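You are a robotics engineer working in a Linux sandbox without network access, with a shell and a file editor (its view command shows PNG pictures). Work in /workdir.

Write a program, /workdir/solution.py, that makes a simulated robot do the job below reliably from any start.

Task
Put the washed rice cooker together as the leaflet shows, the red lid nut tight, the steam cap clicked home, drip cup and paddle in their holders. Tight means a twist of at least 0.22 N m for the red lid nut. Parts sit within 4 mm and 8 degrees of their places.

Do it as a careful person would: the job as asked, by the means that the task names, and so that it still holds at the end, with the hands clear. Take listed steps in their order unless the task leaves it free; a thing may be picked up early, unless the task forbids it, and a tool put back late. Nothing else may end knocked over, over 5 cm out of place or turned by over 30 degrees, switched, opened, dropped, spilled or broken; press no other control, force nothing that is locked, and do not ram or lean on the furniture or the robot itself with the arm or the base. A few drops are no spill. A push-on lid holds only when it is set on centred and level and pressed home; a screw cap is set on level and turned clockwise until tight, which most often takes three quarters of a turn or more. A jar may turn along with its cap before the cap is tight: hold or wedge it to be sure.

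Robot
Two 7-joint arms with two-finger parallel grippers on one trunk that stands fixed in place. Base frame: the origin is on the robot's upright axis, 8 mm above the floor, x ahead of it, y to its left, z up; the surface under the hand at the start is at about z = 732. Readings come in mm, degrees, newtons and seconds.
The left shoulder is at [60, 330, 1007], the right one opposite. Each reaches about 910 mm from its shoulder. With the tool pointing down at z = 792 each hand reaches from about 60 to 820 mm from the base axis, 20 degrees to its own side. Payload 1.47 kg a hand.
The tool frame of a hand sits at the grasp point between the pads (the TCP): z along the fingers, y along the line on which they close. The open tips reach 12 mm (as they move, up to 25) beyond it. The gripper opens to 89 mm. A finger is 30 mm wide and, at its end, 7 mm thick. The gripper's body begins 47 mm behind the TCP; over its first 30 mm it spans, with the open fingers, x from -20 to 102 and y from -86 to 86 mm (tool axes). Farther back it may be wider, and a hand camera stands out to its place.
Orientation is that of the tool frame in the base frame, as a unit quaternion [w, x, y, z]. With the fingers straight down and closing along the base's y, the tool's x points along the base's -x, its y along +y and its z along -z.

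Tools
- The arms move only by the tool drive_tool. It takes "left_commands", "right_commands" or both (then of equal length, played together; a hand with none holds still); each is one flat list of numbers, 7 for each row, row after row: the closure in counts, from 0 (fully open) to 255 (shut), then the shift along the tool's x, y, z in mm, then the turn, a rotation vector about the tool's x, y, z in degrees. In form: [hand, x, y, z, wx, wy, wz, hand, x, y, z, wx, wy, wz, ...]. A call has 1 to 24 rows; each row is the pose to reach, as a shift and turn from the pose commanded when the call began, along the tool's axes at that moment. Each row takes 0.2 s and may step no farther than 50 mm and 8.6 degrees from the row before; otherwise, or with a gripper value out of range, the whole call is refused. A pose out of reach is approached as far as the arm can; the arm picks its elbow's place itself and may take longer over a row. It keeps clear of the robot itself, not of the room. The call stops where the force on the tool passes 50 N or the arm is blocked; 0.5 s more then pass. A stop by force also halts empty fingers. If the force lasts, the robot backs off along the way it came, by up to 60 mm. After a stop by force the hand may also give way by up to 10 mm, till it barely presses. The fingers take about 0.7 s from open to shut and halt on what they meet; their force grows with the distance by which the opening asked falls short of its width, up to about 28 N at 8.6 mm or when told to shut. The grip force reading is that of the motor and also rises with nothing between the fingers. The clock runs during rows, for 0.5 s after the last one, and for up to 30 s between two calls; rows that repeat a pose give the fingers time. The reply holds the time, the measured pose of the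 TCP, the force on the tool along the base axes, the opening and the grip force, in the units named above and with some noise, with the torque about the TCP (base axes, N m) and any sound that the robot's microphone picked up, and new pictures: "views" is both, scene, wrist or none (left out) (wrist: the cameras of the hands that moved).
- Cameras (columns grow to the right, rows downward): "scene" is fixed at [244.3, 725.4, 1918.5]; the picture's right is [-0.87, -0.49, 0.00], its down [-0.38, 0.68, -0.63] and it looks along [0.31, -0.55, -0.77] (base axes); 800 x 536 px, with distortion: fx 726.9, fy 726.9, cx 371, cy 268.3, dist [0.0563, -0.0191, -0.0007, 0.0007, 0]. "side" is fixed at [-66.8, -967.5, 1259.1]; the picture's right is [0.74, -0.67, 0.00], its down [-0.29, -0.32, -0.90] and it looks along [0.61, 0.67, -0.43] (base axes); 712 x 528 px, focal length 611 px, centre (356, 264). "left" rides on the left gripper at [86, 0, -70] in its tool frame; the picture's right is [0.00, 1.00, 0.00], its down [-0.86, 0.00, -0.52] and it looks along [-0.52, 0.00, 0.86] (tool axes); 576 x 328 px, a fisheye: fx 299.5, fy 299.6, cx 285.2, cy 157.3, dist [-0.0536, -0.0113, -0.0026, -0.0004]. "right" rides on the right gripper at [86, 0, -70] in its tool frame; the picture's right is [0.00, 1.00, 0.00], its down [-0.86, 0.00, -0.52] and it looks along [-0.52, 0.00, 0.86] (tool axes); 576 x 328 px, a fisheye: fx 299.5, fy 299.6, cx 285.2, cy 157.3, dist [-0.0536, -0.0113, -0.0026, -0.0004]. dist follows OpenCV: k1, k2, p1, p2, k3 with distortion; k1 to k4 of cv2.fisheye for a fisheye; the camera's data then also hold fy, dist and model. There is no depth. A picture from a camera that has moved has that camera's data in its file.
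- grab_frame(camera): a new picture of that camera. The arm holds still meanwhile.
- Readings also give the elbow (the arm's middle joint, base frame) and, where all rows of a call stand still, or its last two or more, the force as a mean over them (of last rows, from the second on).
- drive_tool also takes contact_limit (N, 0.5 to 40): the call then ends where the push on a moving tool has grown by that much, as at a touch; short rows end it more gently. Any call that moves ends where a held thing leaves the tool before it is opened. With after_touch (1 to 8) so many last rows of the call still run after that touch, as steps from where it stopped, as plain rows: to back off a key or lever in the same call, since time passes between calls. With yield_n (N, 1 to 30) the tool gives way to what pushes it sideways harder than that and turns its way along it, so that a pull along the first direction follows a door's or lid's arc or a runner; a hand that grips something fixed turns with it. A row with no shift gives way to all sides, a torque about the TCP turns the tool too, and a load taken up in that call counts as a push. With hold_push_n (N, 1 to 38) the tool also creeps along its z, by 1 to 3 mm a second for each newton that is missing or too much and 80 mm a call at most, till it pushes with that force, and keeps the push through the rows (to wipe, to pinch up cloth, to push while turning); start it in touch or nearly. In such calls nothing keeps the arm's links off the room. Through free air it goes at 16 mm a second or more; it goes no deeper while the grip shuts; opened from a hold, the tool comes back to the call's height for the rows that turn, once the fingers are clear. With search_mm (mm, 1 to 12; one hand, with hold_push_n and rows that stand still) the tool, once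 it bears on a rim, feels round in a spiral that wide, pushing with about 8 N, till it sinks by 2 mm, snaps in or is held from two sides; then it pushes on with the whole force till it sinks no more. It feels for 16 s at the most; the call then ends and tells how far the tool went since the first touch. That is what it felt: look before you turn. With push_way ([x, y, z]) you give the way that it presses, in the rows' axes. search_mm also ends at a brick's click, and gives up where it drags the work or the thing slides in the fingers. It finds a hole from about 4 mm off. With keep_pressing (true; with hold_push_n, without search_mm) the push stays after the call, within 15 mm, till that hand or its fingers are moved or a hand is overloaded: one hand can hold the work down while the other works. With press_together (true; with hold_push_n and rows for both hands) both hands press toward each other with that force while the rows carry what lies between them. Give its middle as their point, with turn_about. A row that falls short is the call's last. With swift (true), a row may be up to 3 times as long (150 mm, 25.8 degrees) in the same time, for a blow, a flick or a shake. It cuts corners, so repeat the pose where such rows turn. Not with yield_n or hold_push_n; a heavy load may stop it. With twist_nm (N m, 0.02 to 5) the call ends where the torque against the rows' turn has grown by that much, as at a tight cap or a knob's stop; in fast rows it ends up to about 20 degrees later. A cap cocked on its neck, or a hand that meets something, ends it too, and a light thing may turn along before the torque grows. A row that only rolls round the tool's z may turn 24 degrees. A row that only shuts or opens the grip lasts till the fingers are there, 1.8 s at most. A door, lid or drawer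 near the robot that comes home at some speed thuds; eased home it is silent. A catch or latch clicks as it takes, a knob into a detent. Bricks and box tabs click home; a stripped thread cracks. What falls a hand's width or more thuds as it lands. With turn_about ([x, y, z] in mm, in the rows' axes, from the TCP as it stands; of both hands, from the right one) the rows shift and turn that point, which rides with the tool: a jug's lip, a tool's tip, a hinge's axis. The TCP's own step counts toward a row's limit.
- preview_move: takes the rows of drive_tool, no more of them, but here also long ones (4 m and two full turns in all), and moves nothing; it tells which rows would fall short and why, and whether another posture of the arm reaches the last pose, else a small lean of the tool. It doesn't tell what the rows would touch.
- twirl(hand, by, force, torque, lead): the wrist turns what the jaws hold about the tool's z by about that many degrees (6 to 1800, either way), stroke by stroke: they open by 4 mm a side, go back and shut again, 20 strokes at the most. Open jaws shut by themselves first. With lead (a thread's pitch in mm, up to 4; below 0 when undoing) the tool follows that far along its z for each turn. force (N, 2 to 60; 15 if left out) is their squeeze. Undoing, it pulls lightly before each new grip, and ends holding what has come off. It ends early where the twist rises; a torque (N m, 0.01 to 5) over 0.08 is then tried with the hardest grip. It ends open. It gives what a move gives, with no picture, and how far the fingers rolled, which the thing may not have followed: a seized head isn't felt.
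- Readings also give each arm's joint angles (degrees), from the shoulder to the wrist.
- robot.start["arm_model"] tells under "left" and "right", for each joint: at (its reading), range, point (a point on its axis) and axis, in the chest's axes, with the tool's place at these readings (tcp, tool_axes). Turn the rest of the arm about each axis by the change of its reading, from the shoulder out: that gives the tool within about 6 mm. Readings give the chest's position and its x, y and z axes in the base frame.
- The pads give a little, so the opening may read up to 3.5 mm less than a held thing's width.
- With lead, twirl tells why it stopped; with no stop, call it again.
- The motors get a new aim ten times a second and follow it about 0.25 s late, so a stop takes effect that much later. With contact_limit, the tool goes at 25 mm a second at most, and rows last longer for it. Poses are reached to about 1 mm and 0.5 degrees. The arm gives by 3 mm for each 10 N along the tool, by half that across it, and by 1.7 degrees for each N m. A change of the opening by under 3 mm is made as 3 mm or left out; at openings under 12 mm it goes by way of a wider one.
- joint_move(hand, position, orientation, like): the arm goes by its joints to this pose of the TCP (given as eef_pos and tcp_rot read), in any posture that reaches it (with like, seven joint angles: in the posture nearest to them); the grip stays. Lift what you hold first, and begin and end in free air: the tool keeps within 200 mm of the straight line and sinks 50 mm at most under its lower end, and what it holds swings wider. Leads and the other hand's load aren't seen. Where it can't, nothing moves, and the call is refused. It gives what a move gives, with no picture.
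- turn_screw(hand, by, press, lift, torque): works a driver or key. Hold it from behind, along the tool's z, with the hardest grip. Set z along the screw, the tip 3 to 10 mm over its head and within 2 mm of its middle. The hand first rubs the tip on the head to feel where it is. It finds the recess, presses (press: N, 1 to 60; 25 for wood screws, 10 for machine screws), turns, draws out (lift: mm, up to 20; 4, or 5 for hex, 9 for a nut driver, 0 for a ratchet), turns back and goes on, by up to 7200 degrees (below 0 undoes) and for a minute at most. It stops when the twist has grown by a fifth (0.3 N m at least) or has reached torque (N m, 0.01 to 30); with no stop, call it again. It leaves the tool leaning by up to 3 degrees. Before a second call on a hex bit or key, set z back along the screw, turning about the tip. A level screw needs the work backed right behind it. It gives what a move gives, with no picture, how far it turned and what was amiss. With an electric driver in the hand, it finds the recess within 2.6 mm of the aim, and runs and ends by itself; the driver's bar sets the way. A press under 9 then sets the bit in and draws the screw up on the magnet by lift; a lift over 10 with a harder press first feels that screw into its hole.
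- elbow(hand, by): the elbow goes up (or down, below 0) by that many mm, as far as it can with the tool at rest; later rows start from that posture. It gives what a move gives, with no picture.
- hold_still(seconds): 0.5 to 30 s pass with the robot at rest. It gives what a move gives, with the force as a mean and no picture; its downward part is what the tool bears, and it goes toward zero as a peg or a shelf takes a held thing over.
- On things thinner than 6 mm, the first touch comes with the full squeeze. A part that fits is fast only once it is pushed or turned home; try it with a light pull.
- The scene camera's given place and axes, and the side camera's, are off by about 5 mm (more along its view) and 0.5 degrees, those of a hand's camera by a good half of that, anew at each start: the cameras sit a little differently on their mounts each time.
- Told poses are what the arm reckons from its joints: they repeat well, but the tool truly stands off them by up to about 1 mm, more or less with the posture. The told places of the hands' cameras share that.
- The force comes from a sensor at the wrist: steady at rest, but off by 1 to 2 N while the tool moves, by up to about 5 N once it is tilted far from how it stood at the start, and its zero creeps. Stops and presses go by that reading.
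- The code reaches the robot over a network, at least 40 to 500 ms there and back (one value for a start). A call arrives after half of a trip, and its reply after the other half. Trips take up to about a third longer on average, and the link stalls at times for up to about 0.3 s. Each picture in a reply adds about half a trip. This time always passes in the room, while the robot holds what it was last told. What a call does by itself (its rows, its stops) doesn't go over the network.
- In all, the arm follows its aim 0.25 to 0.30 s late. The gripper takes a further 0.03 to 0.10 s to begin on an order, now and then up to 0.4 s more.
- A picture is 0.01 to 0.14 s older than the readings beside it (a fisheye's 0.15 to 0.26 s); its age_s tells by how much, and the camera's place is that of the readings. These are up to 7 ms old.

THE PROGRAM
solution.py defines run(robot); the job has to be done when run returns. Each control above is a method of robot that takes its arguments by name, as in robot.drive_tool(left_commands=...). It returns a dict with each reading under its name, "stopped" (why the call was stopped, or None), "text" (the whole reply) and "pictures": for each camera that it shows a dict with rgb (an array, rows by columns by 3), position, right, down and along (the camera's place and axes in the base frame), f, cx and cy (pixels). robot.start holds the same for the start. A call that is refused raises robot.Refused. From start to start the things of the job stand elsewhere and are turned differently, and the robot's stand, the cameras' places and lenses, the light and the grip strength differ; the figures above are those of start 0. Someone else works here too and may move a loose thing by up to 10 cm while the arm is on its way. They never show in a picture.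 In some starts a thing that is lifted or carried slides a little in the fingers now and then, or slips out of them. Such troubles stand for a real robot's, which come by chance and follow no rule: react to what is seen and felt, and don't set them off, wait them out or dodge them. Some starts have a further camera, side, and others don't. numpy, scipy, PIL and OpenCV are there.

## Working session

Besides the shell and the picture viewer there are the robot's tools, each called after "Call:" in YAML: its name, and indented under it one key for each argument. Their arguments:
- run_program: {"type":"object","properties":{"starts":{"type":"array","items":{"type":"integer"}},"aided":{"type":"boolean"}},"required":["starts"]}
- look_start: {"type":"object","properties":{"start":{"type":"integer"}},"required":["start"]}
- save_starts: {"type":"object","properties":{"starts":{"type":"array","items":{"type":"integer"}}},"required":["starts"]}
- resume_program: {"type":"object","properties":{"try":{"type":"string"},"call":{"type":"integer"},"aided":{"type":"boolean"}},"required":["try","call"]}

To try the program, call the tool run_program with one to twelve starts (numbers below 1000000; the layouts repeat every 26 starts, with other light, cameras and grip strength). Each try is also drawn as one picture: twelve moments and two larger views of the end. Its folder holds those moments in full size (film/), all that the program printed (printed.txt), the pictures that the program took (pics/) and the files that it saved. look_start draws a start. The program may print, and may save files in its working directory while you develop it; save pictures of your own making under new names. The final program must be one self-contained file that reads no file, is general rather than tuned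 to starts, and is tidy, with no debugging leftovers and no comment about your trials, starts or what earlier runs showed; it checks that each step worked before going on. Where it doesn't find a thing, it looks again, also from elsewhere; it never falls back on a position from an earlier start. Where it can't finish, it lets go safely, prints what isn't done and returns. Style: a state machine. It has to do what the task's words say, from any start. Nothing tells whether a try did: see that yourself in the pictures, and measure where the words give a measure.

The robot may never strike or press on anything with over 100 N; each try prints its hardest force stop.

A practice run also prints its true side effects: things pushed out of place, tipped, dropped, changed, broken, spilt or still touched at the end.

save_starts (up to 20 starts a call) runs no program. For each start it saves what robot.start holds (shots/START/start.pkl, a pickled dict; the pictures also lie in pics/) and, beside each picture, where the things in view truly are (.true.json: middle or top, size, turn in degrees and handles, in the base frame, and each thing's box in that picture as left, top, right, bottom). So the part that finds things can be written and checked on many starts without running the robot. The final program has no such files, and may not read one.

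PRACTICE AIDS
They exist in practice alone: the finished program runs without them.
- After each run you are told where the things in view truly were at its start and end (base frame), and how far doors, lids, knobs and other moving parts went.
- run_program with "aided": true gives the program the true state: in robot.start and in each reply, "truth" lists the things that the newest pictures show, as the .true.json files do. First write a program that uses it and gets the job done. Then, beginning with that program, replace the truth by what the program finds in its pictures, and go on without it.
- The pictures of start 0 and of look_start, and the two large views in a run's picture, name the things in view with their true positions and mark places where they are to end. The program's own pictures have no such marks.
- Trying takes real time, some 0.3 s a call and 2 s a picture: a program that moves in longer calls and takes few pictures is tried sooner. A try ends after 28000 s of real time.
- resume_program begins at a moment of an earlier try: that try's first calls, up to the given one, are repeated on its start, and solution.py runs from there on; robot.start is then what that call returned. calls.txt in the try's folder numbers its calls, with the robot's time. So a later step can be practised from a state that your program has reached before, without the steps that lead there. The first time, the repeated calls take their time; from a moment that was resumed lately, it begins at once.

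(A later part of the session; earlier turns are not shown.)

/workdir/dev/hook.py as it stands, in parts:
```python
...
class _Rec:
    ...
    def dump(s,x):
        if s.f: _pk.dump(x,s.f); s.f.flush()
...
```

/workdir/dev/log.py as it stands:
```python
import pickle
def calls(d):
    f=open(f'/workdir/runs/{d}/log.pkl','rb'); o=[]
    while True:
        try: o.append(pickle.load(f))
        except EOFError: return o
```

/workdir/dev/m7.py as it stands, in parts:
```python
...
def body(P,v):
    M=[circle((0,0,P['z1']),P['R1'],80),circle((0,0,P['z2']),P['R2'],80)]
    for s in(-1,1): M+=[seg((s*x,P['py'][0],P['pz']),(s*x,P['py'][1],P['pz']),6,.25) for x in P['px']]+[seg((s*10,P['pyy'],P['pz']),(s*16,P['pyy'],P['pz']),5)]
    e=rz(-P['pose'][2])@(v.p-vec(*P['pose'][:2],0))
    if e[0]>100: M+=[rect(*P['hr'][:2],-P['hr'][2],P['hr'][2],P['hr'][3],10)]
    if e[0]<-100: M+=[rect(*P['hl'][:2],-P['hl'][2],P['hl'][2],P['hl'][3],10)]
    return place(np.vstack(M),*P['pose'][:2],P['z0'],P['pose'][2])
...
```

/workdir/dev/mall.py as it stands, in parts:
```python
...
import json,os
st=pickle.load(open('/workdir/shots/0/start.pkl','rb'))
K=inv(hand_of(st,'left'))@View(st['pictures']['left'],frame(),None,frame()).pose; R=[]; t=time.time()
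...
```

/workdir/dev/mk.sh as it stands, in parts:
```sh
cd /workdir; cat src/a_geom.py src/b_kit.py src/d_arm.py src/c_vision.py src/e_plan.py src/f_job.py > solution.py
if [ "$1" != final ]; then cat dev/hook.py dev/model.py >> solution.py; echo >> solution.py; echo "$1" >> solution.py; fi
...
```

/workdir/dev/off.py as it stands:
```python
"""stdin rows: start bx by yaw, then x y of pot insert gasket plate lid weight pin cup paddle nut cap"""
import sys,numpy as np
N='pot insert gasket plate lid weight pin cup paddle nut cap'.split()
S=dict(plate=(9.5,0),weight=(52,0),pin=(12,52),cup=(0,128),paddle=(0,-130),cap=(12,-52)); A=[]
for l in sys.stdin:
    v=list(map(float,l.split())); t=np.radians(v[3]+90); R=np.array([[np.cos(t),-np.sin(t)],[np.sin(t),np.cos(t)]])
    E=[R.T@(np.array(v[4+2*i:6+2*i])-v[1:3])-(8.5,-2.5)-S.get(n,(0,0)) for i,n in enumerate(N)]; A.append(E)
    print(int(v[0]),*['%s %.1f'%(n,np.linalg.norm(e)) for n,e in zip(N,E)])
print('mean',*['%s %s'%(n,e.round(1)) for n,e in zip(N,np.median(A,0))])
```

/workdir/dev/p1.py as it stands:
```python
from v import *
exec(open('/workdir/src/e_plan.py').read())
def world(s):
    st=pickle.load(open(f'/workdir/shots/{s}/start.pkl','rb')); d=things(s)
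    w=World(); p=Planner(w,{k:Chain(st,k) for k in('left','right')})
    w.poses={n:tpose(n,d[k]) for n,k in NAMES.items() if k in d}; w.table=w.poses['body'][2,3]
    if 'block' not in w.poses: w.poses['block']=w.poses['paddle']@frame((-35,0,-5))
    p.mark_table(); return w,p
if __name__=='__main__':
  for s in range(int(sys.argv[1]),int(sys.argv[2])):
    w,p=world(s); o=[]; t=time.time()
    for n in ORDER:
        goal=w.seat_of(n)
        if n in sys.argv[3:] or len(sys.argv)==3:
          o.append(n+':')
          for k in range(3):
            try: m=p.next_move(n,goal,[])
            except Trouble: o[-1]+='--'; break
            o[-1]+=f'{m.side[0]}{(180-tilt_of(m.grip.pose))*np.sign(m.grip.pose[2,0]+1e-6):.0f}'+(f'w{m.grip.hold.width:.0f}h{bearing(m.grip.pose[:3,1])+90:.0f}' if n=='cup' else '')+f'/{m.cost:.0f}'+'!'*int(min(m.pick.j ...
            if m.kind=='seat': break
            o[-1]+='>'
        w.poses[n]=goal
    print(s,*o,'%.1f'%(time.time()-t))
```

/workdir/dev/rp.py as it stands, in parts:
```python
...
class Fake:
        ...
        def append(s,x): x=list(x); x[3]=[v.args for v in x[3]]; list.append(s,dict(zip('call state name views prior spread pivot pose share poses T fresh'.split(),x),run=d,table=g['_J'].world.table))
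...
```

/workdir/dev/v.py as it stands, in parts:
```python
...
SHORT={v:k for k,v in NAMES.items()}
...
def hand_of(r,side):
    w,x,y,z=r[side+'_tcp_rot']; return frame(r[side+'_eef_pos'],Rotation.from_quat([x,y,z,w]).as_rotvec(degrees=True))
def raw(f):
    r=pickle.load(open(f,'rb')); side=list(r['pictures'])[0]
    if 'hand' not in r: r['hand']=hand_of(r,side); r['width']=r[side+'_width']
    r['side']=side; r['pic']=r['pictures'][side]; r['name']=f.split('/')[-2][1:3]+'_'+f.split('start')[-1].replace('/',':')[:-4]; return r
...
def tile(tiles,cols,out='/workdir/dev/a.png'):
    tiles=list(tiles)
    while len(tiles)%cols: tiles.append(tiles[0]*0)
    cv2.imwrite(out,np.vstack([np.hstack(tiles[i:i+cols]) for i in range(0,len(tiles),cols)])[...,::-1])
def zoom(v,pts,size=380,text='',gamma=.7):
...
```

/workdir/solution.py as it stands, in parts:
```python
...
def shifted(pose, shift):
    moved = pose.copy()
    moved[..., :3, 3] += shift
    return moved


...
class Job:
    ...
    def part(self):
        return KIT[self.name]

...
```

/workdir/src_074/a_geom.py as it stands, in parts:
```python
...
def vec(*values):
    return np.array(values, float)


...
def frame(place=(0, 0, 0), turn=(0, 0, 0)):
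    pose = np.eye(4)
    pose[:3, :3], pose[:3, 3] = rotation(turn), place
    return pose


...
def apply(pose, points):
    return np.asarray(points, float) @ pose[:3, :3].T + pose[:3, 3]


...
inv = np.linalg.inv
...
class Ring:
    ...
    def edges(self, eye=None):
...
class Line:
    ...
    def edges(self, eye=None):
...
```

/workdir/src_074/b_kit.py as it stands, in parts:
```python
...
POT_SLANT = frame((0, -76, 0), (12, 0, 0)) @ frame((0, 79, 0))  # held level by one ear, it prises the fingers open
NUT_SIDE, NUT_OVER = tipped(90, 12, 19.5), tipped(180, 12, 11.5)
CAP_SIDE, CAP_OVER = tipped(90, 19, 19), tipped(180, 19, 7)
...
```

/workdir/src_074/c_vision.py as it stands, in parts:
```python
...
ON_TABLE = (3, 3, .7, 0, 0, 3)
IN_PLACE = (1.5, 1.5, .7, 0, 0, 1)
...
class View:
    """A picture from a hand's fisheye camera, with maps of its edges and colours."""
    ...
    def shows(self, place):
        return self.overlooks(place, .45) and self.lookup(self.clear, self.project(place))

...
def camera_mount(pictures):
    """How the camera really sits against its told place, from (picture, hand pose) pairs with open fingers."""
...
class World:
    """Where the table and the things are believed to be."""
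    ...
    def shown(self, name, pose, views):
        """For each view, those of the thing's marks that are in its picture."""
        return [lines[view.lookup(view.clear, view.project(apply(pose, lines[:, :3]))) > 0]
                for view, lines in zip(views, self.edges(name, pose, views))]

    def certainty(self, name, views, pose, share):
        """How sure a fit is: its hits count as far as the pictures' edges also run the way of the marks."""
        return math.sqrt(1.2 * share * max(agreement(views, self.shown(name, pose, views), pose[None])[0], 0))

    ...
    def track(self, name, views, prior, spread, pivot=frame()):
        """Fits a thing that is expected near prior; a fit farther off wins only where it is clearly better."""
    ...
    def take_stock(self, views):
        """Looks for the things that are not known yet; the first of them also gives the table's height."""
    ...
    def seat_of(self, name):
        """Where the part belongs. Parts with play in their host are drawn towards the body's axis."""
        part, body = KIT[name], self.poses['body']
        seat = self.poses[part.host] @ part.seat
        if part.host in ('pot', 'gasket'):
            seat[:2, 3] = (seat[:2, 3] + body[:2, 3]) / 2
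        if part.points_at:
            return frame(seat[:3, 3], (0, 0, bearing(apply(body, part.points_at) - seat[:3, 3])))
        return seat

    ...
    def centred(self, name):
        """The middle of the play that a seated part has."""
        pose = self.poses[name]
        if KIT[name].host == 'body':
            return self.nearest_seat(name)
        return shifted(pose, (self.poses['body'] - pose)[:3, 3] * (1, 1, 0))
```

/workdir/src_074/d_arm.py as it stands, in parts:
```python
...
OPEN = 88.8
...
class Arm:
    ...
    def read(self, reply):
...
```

```bash
cd /workdir/dev; python off.py <<E
194 669 -167 -90 676 -168 677 -168 677 -169 688 -169 678 -169 731 -170 691 -117 678 -42 677 -301 678 -169 688 -221
202 680 -120 -92 691 -122 691 -121 689 -123 699 -124 689 -124 742 -126 703 -72 693 5 685 -254 689 -124 700 -177
203 704 -122 -92 714 -123 714 -123 714 -123 723 -124 713 -123 766 -126 728 -72 716 4 709 -255 713 -123 722 -175
204 664 -145 -94 673 -147 672 -148 673 -148 682 -147 673 -146 725 -150 690 -96 681 -21 664 -278 673 -147 681 -199
205 679 -32 -85 687 -32 688 -33 687 -33 697 -33 687 -34 740 -29 695 19 677 94 700 -164 687 -34 703 -85
206 709 -108 -89 718 -110 717 -108 718 -109 728 -109 717 -109 770 -110 731 -57 717 19 719 -241 718 -109 729 -161
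207 674 -115 -92 682 -119 682 -118 682 -118 692 -118 682 -118 735 -120 697 -66 688 10 678 -249 683 -118 692 -170
208 669 -189 -95 680 -191 678 -188 679 -191 687 -191 678 -191 730 -196 696 -141 690 -64 665 -323 678 -190 684 -244
209 704 -98 -90 714 -99 714 -97 713 -98 722 -99 713 -99 765 -99 726 -46 713 28 714 -231 712 -99 724 -151
210 662 -161 -97 672 -163 670 -163 671 -164 680 -165 671 -163 723 -171 690 -113 686 -37 653 -295 670 -163 675 -216
E
cd /workdir/runs/075_start209; cat printed.txt | head -3; ls pics | grep png | sed 's/.png//' | sort -n | sed 's/_left/l/;s/_right/r/' | tr '\n' ' '; echo; awk '{printf "%s",substr($4,1,1)}' calls.txt; echo; grep -vE "^[0-9]+ [0-9.]+ s (drive_tool|joint_move|hold_still|grab_frame)$" calls.txt | head
```

```text
194 pot 2.1 insert 1.6 gasket 0.7 plate 1.1 lid 0.7 weight 1.6 pin 1.6 cup 0.7 paddle 1.6 nut 0.7 cap 1.6
202 pot 2.7 insert 3.2 gasket 0.6 plate 1.4 lid 1.3 weight 2.1 pin 1.1 cup 0.2 paddle 1.7 nut 1.3 cap 2.3
203 pot 2.4 insert 2.4 gasket 2.4 plate 1.6 lid 1.9 weight 1.7 pin 2.2 cup 1.2 paddle 1.2 nut 1.9 cap 2.3
204 pot 1.3 insert 0.3 gasket 0.7 plate 1.8 lid 2.2 weight 1.9 pin 2.3 cup 0.6 paddle 0.8 nut 1.3 cap 1.8
205 pot 1.9 insert 0.8 gasket 1.0 plate 0.2 lid 0.7 weight 0.6 pin 0.1 cup 0.5 paddle 1.2 nut 0.7 cap 1.3
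206 pot 0.6 insert 2.4 gasket 1.4 plate 1.5 lid 1.5 weight 0.7 pin 2.6 cup 2.2 paddle 1.1 nut 1.4 cap 1.8
207 pot 1.3 insert 0.5 gasket 0.5 plate 0.2 lid 0.5 weight 0.7 pin 0.8 cup 1.1 paddle 1.3 nut 0.6 cap 0.6
208 pot 3.0 insert 4.3 gasket 2.1 plate 2.1 lid 1.4 weight 1.2 pin 2.3 cup 1.7 paddle 1.6 nut 2.4 cap 1.3
209 pot 2.1 insert 3.8 gasket 2.5 plate 1.5 lid 1.6 weight 1.6 pin 2.9 cup 0.7 paddle 1.6 nut 1.6 cap 1.6
210 pot 2.4 insert 1.5 gasket 1.0 plate 0.8 lid 1.7 weight 1.3 pin 2.1 cup 0.5 paddle 1.9 nut 1.5 cap 1.7
mean pot [1.1 1.5] insert [0.  1.7] gasket [0.5 0.7] plate [0.2 0.9] lid [0.5 1.3] weight [0.8 0.1] pin [1.5 0.9] cup [0.5 0.3] paddle [ 0.5 -1. ] nut [0.5 1.2] cap [-0.7  1.1]
The inner pot is in place.
The steaming insert is in place.
The sealing gasket is in place.
000l 000r 000_scene 000_side 004l 007l 011l 014l 018r 021r 025r 028r 033l 051l 064l 072r 092r 102r 109r 128r 135r 140r 144r 158r 168r 174r 192r 202r 208r 222r 230r 241r 311r 317l 334l 345l 367l 383l 393l 399r 412r 423r 433r 437r 442l 464r 483r 486r 498r 513r 519r 524r 530r 535r 560l 575l 589l 594r 
jhgjhgjhgjhgjhgjhgjhgjhgjjhgddddddddddddhgddddddddhgjjjjjhgddddddddddddddhgdddddddhgdjjjhgddddddddddddddhgdddddhgjdhgjjhgddddddddddhgdddddddhgdjjhgdddddddddddddddhgdddddddhgdjjhgdddddddddddhgdddddhgdddddddddhgjddddddddddddddddddddddddddddddddddddddddddddddddddddddddddddddhgjdjhgddddddddddddddhgdddddddddhgdjjdddddddddddddjjjhgdddddddddddddhgdddddddhgjdjjhgddddddddddhgdddddddddhgdddddddhgjdhgjdjhgddddddddddddddddjjjhgddddddddddddddddhgdhgdddddddddhgdddddddddddddhgjjjdhgjjhgjjjjhgjjjhgdddddddddddddddddjjjdjhgddddddddddddhgddddddddddddhgjjdhgj
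```

View /workdir/runs/075_start209/film.png

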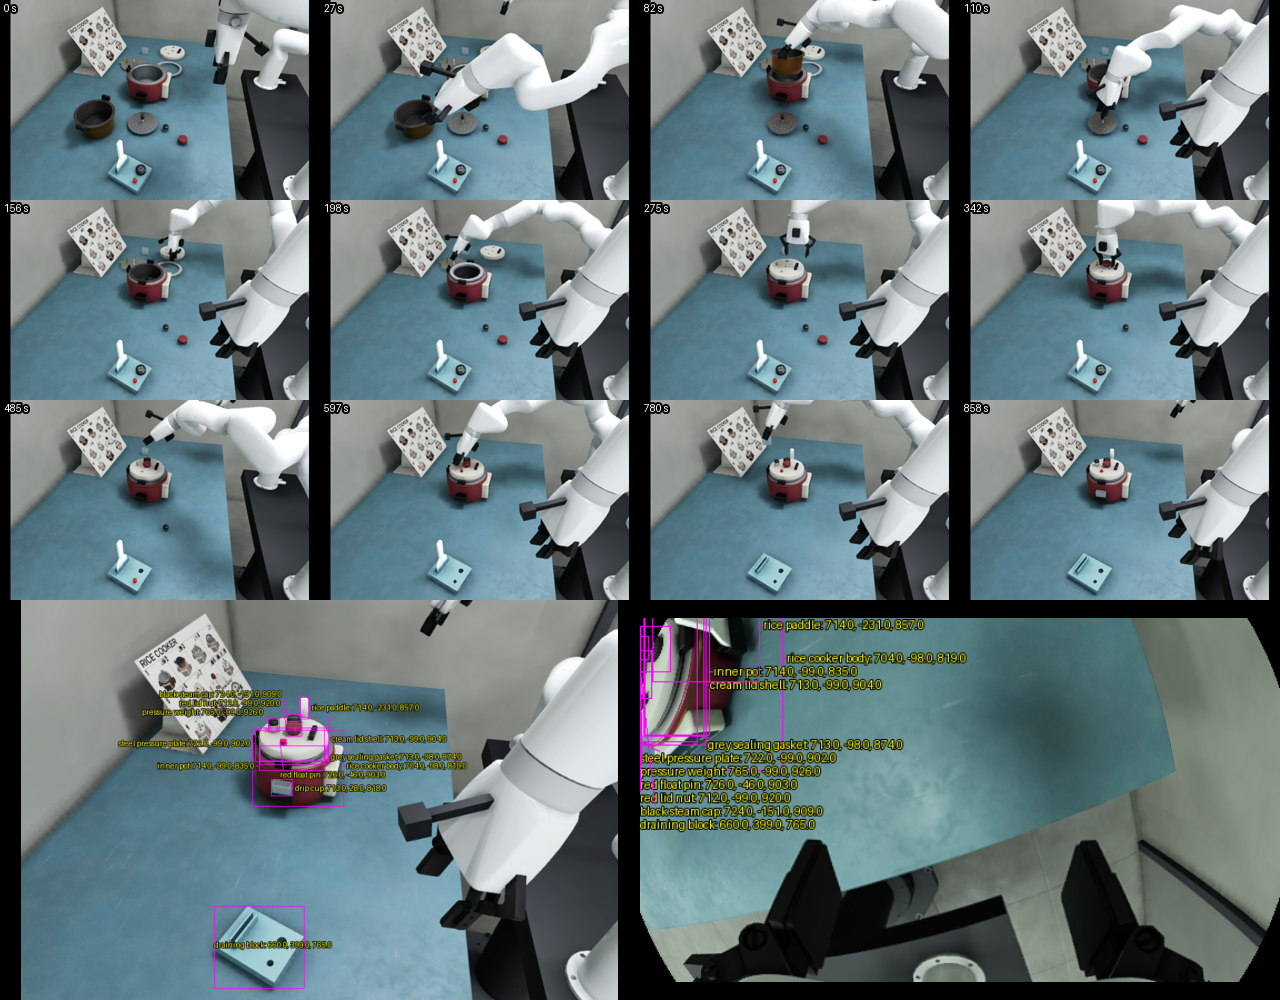

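```bash
cd /workdir/dev; cat > ins.py <<'E'
from p1 import *
import json,os
st=pickle.load(open('/workdir/shots/0/start.pkl','rb'))
K=inv(hand_of(st,'left'))@View(st['pictures']['left'],frame(),None,frame()).pose
def load(run):
    F=sorted((f for f in glob.glob('/workdir/runs/%s/pics/*_[lr]*.png'%run)),key=lambda f:int(os.path.basename(f).split('_')[0]))[2:]
    def pic(f):
        d=json.load(open(f[:-4]+'.json')); d['rgb']=cv2.imread(f)[...,::-1]; return d,View(d,frame(),None,frame()).pose@inv(K)
    M={'left':camera_mount([pic(f) for f in F[:4]])[0],'right':camera_mount([pic(f) for f in F[4:8]])[0]}
    def view(f):
        d,h=pic(f); v=View(d,h,OPEN,M[f[:-4].split('_')[-1]]); v.rgb=d['rgb']; v.name=os.path.basename(f)[:5]; return v
    return F,view
if __name__=='__main__':
  T=[]
  for run in sys.argv[1:]:
    F,view=load(run); w=World(); w.take_stock([view(f) for f in F[:8]]); o=[]
    for n in('pot','insert'): w.poses[n]=w.seat_of(n)
    for f in F[8:50]:
        v=view(f)
        if not v.shows(w.poses['insert'][:3,3]): continue
        b,sb=w.track('body',[v],w.poses['body'],IN_PLACE); q,s=w.track('insert',[v],w.poses['insert'],ON_TABLE); c=w.certainty('insert',[v],q,s)
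        if c>.6:
            o.append('%s %s b%.2f n%d'%(v.name,(inv(b)@q)[:3,3].round(1),sb,len(w.shown('insert',q,[v])[0])))
            T.append(zoom(v,np.r_[apply(q,w.edges('insert',q,[v])[0][:,:3]),apply(b,w.edges('body',b,[v])[0][:,:3])],300,v.name))
    print(run,*o,sep=' | ',flush=True)
  tile(T[:15],5)
E
python ins.py 075_start208 075_start209 075_start202; grep -n "def tile" -A6 v.py
```

```text
075_start208 | 072_l [-1.8  5.5 39.2] b0.87 n20 | 128_r [-0.1  0.4 38.4] b0.98 n60 | 155_r [ 0.8 -2.3 38. ] b0.97 n60 | 161_r [ 1.3 -1.3 37.9] b0.83 n47 | 168_r [ 1.6 -2.7 38.2] b0.77 n48 | 171_r [ 0.8 -2.3 38.3] b0.98 n62 | 174_r [ 0.6 -2.3 38.5] b0.80 n60 | 192_r [-0.4 -0.4 38.1] b0.97 n62
075_start209 | 102_r [ 1.   1.3 37.3] b0.94 n60 | 135_r [ 0.3  3.2 37.3] b0.84 n51 | 140_r [ 0.8  1.6 37.7] b0.96 n54
075_start202 | 071_l [ 1.5  4.2 39.8] b0.92 n25 | 103_r [ 1.9 -0.  38.9] b0.97 n60 | 123_r [ 1.6 -0.3 38.8] b0.44 n52 | 130_r [ 2.1  0.1 38.5] b0.80 n53 | 134_r [ 2.2  0.2 38.8] b0.92 n52
23:def tile(tiles,cols,out='/workdir/dev/a.png'):
24-    tiles=list(tiles)
25-    while len(tiles)%cols: tiles.append(tiles[0]*0)
26-    cv2.imwrite(out,np.vstack([np.hstack(tiles[i:i+cols]) for i in range(0,len(tiles),cols)])[...,::-1])
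27-def zoom(v,pts,size=380,text='',gamma=.7):
28-    uv=v.project(pts); ok=v.lookup(v.clear,uv)>0; u=uv[ok] if ok.any() else uv
29-    lo,hi=u.min(0),u.max(0);c=(lo+hi)/2;k=size/((hi-lo).max()+24)
```

```bash
cd /workdir/dev; cat > ins2.py <<'E'
from v import *
from log import calls
import os,re
D=[os.path.dirname(f) for f in sorted(glob.glob('/workdir/runs/*/log.pkl'))]
k=0
for d in D[::-1]:
    txt=open(d+'/printed.txt').read()
    if 'steaming insert is in place' not in txt or 'weight is in place' not in txt or ' err ' not in txt: continue
    S=[(int(c),n) for n,c in re.findall(r"== advance \['(\w+)'\] call (\d+)",txt)]; c0=dict((n,c) for c,n in S)['insert']-1
    C=calls(os.path.basename(d)); o=[]; last=None; first=None
    for i,c in enumerate(C):
        if i<c0 or not isinstance(c[2],dict) or not c[2].get('pictures'): continue
        T={SHORT.get(t['name']):t for t in c[2].get('truth',[])}
        if 'insert' in T:
            q=vec(*T['insert']['centre'][:2],T['insert']['yaw']); first=q if first is None else first
            if last is not None and (q!=last).any(): o.append('%s(%d,%d,%d)'%(next((n for cc,n in S if cc>=i),'end')[:3],*(q-first)))
            last=q
    print(os.path.basename(d),*o); k+=1
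    if k>=26: break
E
timeout 500 python ins2.py | cut -c1-330
```

```text
051_start141 nut(0,2,-1) wei(1,2,-1)
051_start140 pla(-2,-1,-1)
051_start139 nut(0,1,0) nut(2,1,-1) pin(4,-2,-3) pad(5,-2,-3)
051_start138 nut(0,0,-1)
051_start137 nut(0,0,-1)
051_start136 pla(-1,0,0) nut(-1,1,-1)
051_start135 nut(0,1,-1)
051_start134 nut(0,2,-1) pin(0,2,-2)
051_start132 pla(-2,-1,0) nut(-2,0,0)
050_start131
050_start130 nut(1,1,-1)
050_start129 pla(-1,0,0) pla(-1,1,0) nut(-1,2,-1)
050_start128 pla(-1,1,0) nut(0,1,0)
050_start127 pla(0,0,1) lid(0,0,0) nut(0,0,1) nut(0,2,-1) pin(0,2,0)
050_start126 nut(0,1,-1)
050_start125 nut(0,3,-2) pin(0,2,-2)
050_start124
050_start123 nut(-1,3,-3) cup(-2,3,-3)
050_start122 pla(-2,1,0) nut(-2,2,-1)
050_start121 nut(-1,2,-2) wei(-1,2,-1)
050_start120 nut(0,0,-1)
045_start97
045_start95 nut(0,0,-1) pin(0,-1,-1)
045_start94 nut(1,-1,-1)
045_start93 nut(1,1,-1)
045_start92 nut(1,0,-1)
```

```bash
cd /workdir/dev; cat > ins3.py <<'E'
from v import *
from log import calls
import os,re
D=[os.path.dirname(f) for f in sorted(glob.glob('/workdir/runs/*/log.pkl'))]; R=[]
for d in D[::-1]:
    txt=open(d+'/printed.txt').read()
    if 'steaming insert is in place' not in txt or 'weight is in place' not in txt or ' err ' not in txt: continue
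    S={n:int(c) for n,c in re.findall(r"== advance \['(\w+)'\] call (\d+)",txt)}
    C=calls(os.path.basename(d)); T={}; row=[]
    for i,c in enumerate(C):
        if isinstance(c[2],dict) and c[2].get('pictures'): T.update({SHORT.get(t['name']):t for t in c[2].get('truth',[])})
        if i in(S['pot'],S['insert'],S['gasket'],S['lid'],S['nut'],len(C)-1):
            B=frame(T['body']['centre'],(0,0,T['body']['yaw']+90))@frame((8.5,-2.5,0))
            row.append([apply(inv(B),T[n]['centre'])[:2] for n in('pot','insert','lid')])
    side=C[S['nut']][1].get('camera'); row=np.array(row); R.append(row); print(os.path.basename(d)[-8:],side,'pot',*row[[1,3,4,5],0].round(1),'ins',*row[[1,3,5],1].round(1))
    if len(R)>=34: break
R=np.array(R); pickle.dump(R,open('cache/ins3.pkl','wb'))
print('pot mean',R[:,:,0].mean(0).round(1).tolist(),'sd',R[:,:,0].std(0).round(1).tolist())
print('ins mean',R[:,1:,1].mean(0).round(1).tolist(),'sd',R[:,1:,1].std(0).round(1).tolist())
print('lid mean',R[:,3:,2].mean(0).round(1).tolist(),'sd',R[:,3:,2].std(0).round(1).tolist())
for a in(0,1): print('shift of insert on pot before',np.polyfit(R[:,3,0,a],R[:,5,1,a]-R[:,3,1,a],1),'on pot shift',np.polyfit(R[:,5,0,a]-R[:,3,0,a],R[:,5,1,a]-R[:,3,1,a],1))
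E
timeout 500 python ins3.py | cut -c1-200
```

```text
start141 right pot [-0.2  0.6] [-0.2  0.6] [-0.4  2.6] [0.6 2.8] ins [-0.2  0.6] [-0.2  0.6] [0.6 2.8]
start140 right pot [2.5 1.9] [2.5 1.9] [2.5 1.9] [2.5 1.9] ins [2.6 0.9] [ 0.6 -0.2] [ 0.6 -0.2]
start139 left pot [0.4 1.1] [0.4 1.1] [1.5 1.9] [1.5 2.4] ins [0.2 0.1] [0.2 0.1] [2.4 1.4]
start138 right pot [0.5 2.9] [0.5 2.9] [0.5 2.9] [0.5 2.9] ins [0.7 1.9] [0.7 1.9] [0.7 1.9]
start137 right pot [1.7 0.2] [1.7 0.2] [1.7 0.2] [1.7 0.2] ins [1.6 1.2] [1.6 1.2] [1.6 1.2]
start136 right pot [2.5 1.1] [2.5 1.1] [2.5 1.1] [2.5 1.1] ins [1.5 1.2] [0.5 1.2] [0.5 2.2]
start135 right pot [ 2.5 -0.5] [ 2.5 -0.5] [1.5 0.5] [2.5 0.5] ins [1.5 0.5] [1.5 0.5] [1.5 1.5]
start134 right pot [ 1.6 -1.5] [ 1.6 -1.5] [1.1 0.5] [1.1 0.5] ins [ 1.3 -0.5] [ 1.3 -0.5] [0.9 1.4]
start132 right pot [1.8 0.7] [1.8 0.7] [1.7 1.7] [1.8 0.7] ins [1.8 0.7] [-0.1 -0.5] [-0.2  0.5]
start131 right pot [1.5 1.5] [1.5 1.5] [1.5 2.5] [1.5 2.5] ins [1.5 1.5] [1.5 1.5] [1.5 1.5]
start130 right pot [-1.3  0.1] [-1.3  0.1] [-0.4  1.2] [-0.4  1.2] ins [0.7 0.3] [0.7 0.3] [1.6 1.4]
start129 right pot [ 2.6 -0.1] [1.6 0.9] [2.5 1.9] [2.5 1.9] ins [1.6 0.9] [0.5 1.8] [0.5 2.8]
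start128 right pot [ 1.4 -0.7] [0.5 0.3] [1.5 0.3] [1.5 0.3] ins [0.5 0.3] [-0.5  1.4] [0.5 1.3]
start127 right pot [-0.7 -0.2] [-0.7 -0.2] [-0.5  1.8] [-0.5  1.8] ins [-0.7 -0.2] [-0.7 -0.2] [-0.5  1.8]
start126 right pot [0.7 0.1] [0.7 0.1] [0.6 1.1] [0.6 1.1] ins [0.7 0.1] [0.7 0.1] [0.6 1.1]
start125 right pot [ 1.6 -1.1] [ 1.6 -1.1] [1.5 1.8] [1.6 0.9] ins [ 1.6 -0.1] [ 1.6 -0.1] [1.5 1.8]
start124 right pot [2.5 0.7] [2.5 0.7] [2.5 0.7] [2.5 0.7] ins [ 1.6 -0.3] [ 1.6 -0.3] [ 1.6 -0.3]
start123 right pot [ 1.5 -1.7] [ 1.5 -1.7] [-0.1  1.1] [-0.1  1.1] ins [ 1.3 -0.7] [ 1.3 -0.7] [-1.2  1.9]
start122 right pot [ 2.2 -2. ] [ 2.2 -2. ] [ 1.1 -1.2] [ 1.1 -1.2] ins [ 2.1 -1.1] [-0.  -0.3] [-0.2  0.6]
start121 right pot [1.4 0.2] [1.4 0.2] [0.5 2.2] [1.5 2.2] ins [1.4 0.2] [1.4 0.2] [0.5 2.2]
start120 right pot [0.5 2. ] [0.5 2. ] [0.5 2. ] [0.5 2. ] ins [0.4 1. ] [0.4 1. ] [0.4 1. ]
_start97 right pot [-0.9 -0.1] [-0.9 -0.1] [-0.9 -0.1] [-0.9 -0.1] ins [-0.9 -0.1] [-0.9 -0.1] [-0.9 -0.1]
_start95 right pot [ 0.4 -0.8] [ 0.4 -0.8] [ 0.4 -0.8] [ 0.4 -0.8] ins [ 0.4 -0.8] [ 0.4 -0.8] [ 0.4 -1.8]
_start94 right pot [0.4 0. ] [0.4 0. ] [0.4 0. ] [ 1.4 -0. ] ins [1.4 1. ] [1.4 1. ] [ 2.4 -0.1]
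_start93 left pot [ 1.1 -0.9] [ 1.1 -0.9] [ 2.3 -0. ] [ 2.3 -0. ] ins [0.3 0.3] [0.3 0.3] [1.4 1.1]
_start92 right pot [-0.8  0.3] [-0.8  0.3] [-0.6  1.2] [-0.8  0.3] ins [-1.7  0.4] [-1.7  0.4] [-0.8  0.3]
_start91 right pot [-0.6  0.9] [-0.6  0.9] [-0.5  1.9] [-0.5  1.9] ins [0.4 0.9] [0.4 0.9] [0.5 1.9]
_start90 right pot [ 1.5 -0.5] [ 1.5 -0.5] [0.5 1.5] [0.5 1.5] ins [ 1.5 -0.5] [0.5 0.5] [0.5 2.5]
_start89 right pot [-0.4  2.6] [-0.4  2.6] [-0.4  2.6] [-0.4  2.6] ins [0.7 1.8] [0.7 1.8] [0.8 0.8]
_start88 right pot [0.6 0.8] [0.6 0.8] [1.6 0.9] [1.6 0.9] ins [0.6 0.8] [0.6 0.8] [1.6 0.9]
_start82 right pot [ 2.3 -0.3] [ 2.3 -0.3] [0.9 1.4] [0.9 1.4] ins [ 1.3 -0.5] [ 1.3 -0.5] [-0.1  1.2]
_start81 right pot [ 1.1 -1.2] [ 1.1 -1.2] [ 2.  -0.1] [ 2.  -0.1] ins [ 1.1 -1.2] [ 1.1 -1.2] [ 2.  -0.1]
_start80 right pot [0.8 0.6] [0.8 0.6] [0.8 0.6] [ 0.9 -0.4] ins [0.8 0.6] [0.8 0.6] [0.8 0.6]
_start79 right pot [0.5 0.5] [0.5 1.5] [0.5 1.5] [1.5 1.5] ins [-0.5 -0.5] [-1.5  0.5] [-0.5  0.5]
pot mean [[1.0, 0.2], [1.0, 0.2], [1.0, 0.2], [0.9, 0.3], [0.9, 1.2], [1.1, 1.1]] sd [[1.1, 1.1], [1.1, 1.1], [1.1, 1.2], [1.1, 1.2], [1.0, 1.0], [1.0, 1.0]]
ins mean [[0.9, 0.3], [0.7, 0.4], [0.5, 0.4], [0.7, 1.1], [0.7, 1.1]] sd [[0.9, 0.8], [1.4, 0.8], [0.8, 0.8], [0.9, 0.9], [0.9, 1.0]]
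lid mean [[0.8, 0.6], [-0.1, 1.0], [0.3, 0.8]] sd [[1.3, 1.1], [0.9, 1.0], [1.0, 1.0]]
shift of insert on pot before [-0.31  0.45] on pot shift [0.96 0.03]
shift of insert on pot before [-0.41  0.85] on pot shift [0.95 0.  ]
```

```bash
cd /workdir; python - <<'E'
def sub(p,*pairs):
    s=open(p).read()
    for a,b in pairs:
        assert s.count(a)==1,(a,s.count(a)); s=s.replace(a,b)
    open(p,'w').write(s)
sub('src/b_kit.py',
("NUT_SIDE, NUT_OVER =","POT_CREEP = vec(0, .8, 0)  # tightening the nut rolls the pot aside in its play, and the insert with it\nNUT_SIDE, NUT_OVER ="))
sub('src/c_vision.py',
("""        if part.points_at:
""","""        if name == 'insert':
            return shifted(seat, -body[:3, :3] @ POT_CREEP)
        if part.points_at:
"""),
("""        return shifted(pose, (self.poses['body'] - pose)[:3, 3] * (1, 1, 0))
""","""        middle = self.seat_of(name) if name == 'insert' else self.poses['body']
        return shifted(pose, (middle - pose)[:3, 3] * (1, 1, 0))
"""))
E
bash dev/mk.sh final; grep -c "dev hook" solution.py; awk 'length>120' solution.py; cp -r src src_076; cd dev; python p1.py 0 2
```

```text
0
0 pot:l50/9 insert:r15/0 gasket:r0/0 plate:r15/2 lid:r-15/2 nut:l40/2 cap:r30/2 pin:r30/2 weight:r15/1 paddle:r-63/4 cup:r15w50h90/4 9.5
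1 pot:l40/7 insert:r22/1 gasket:r0/1 plate:r30/2 lid:r-15/2 nut:r12/1 cap:l45/4 pin:l30/2 weight:r30/1 paddle:l-63/4>r-63/3 cup:r30w22h-0/1>l30w50h90/3 12.4
```

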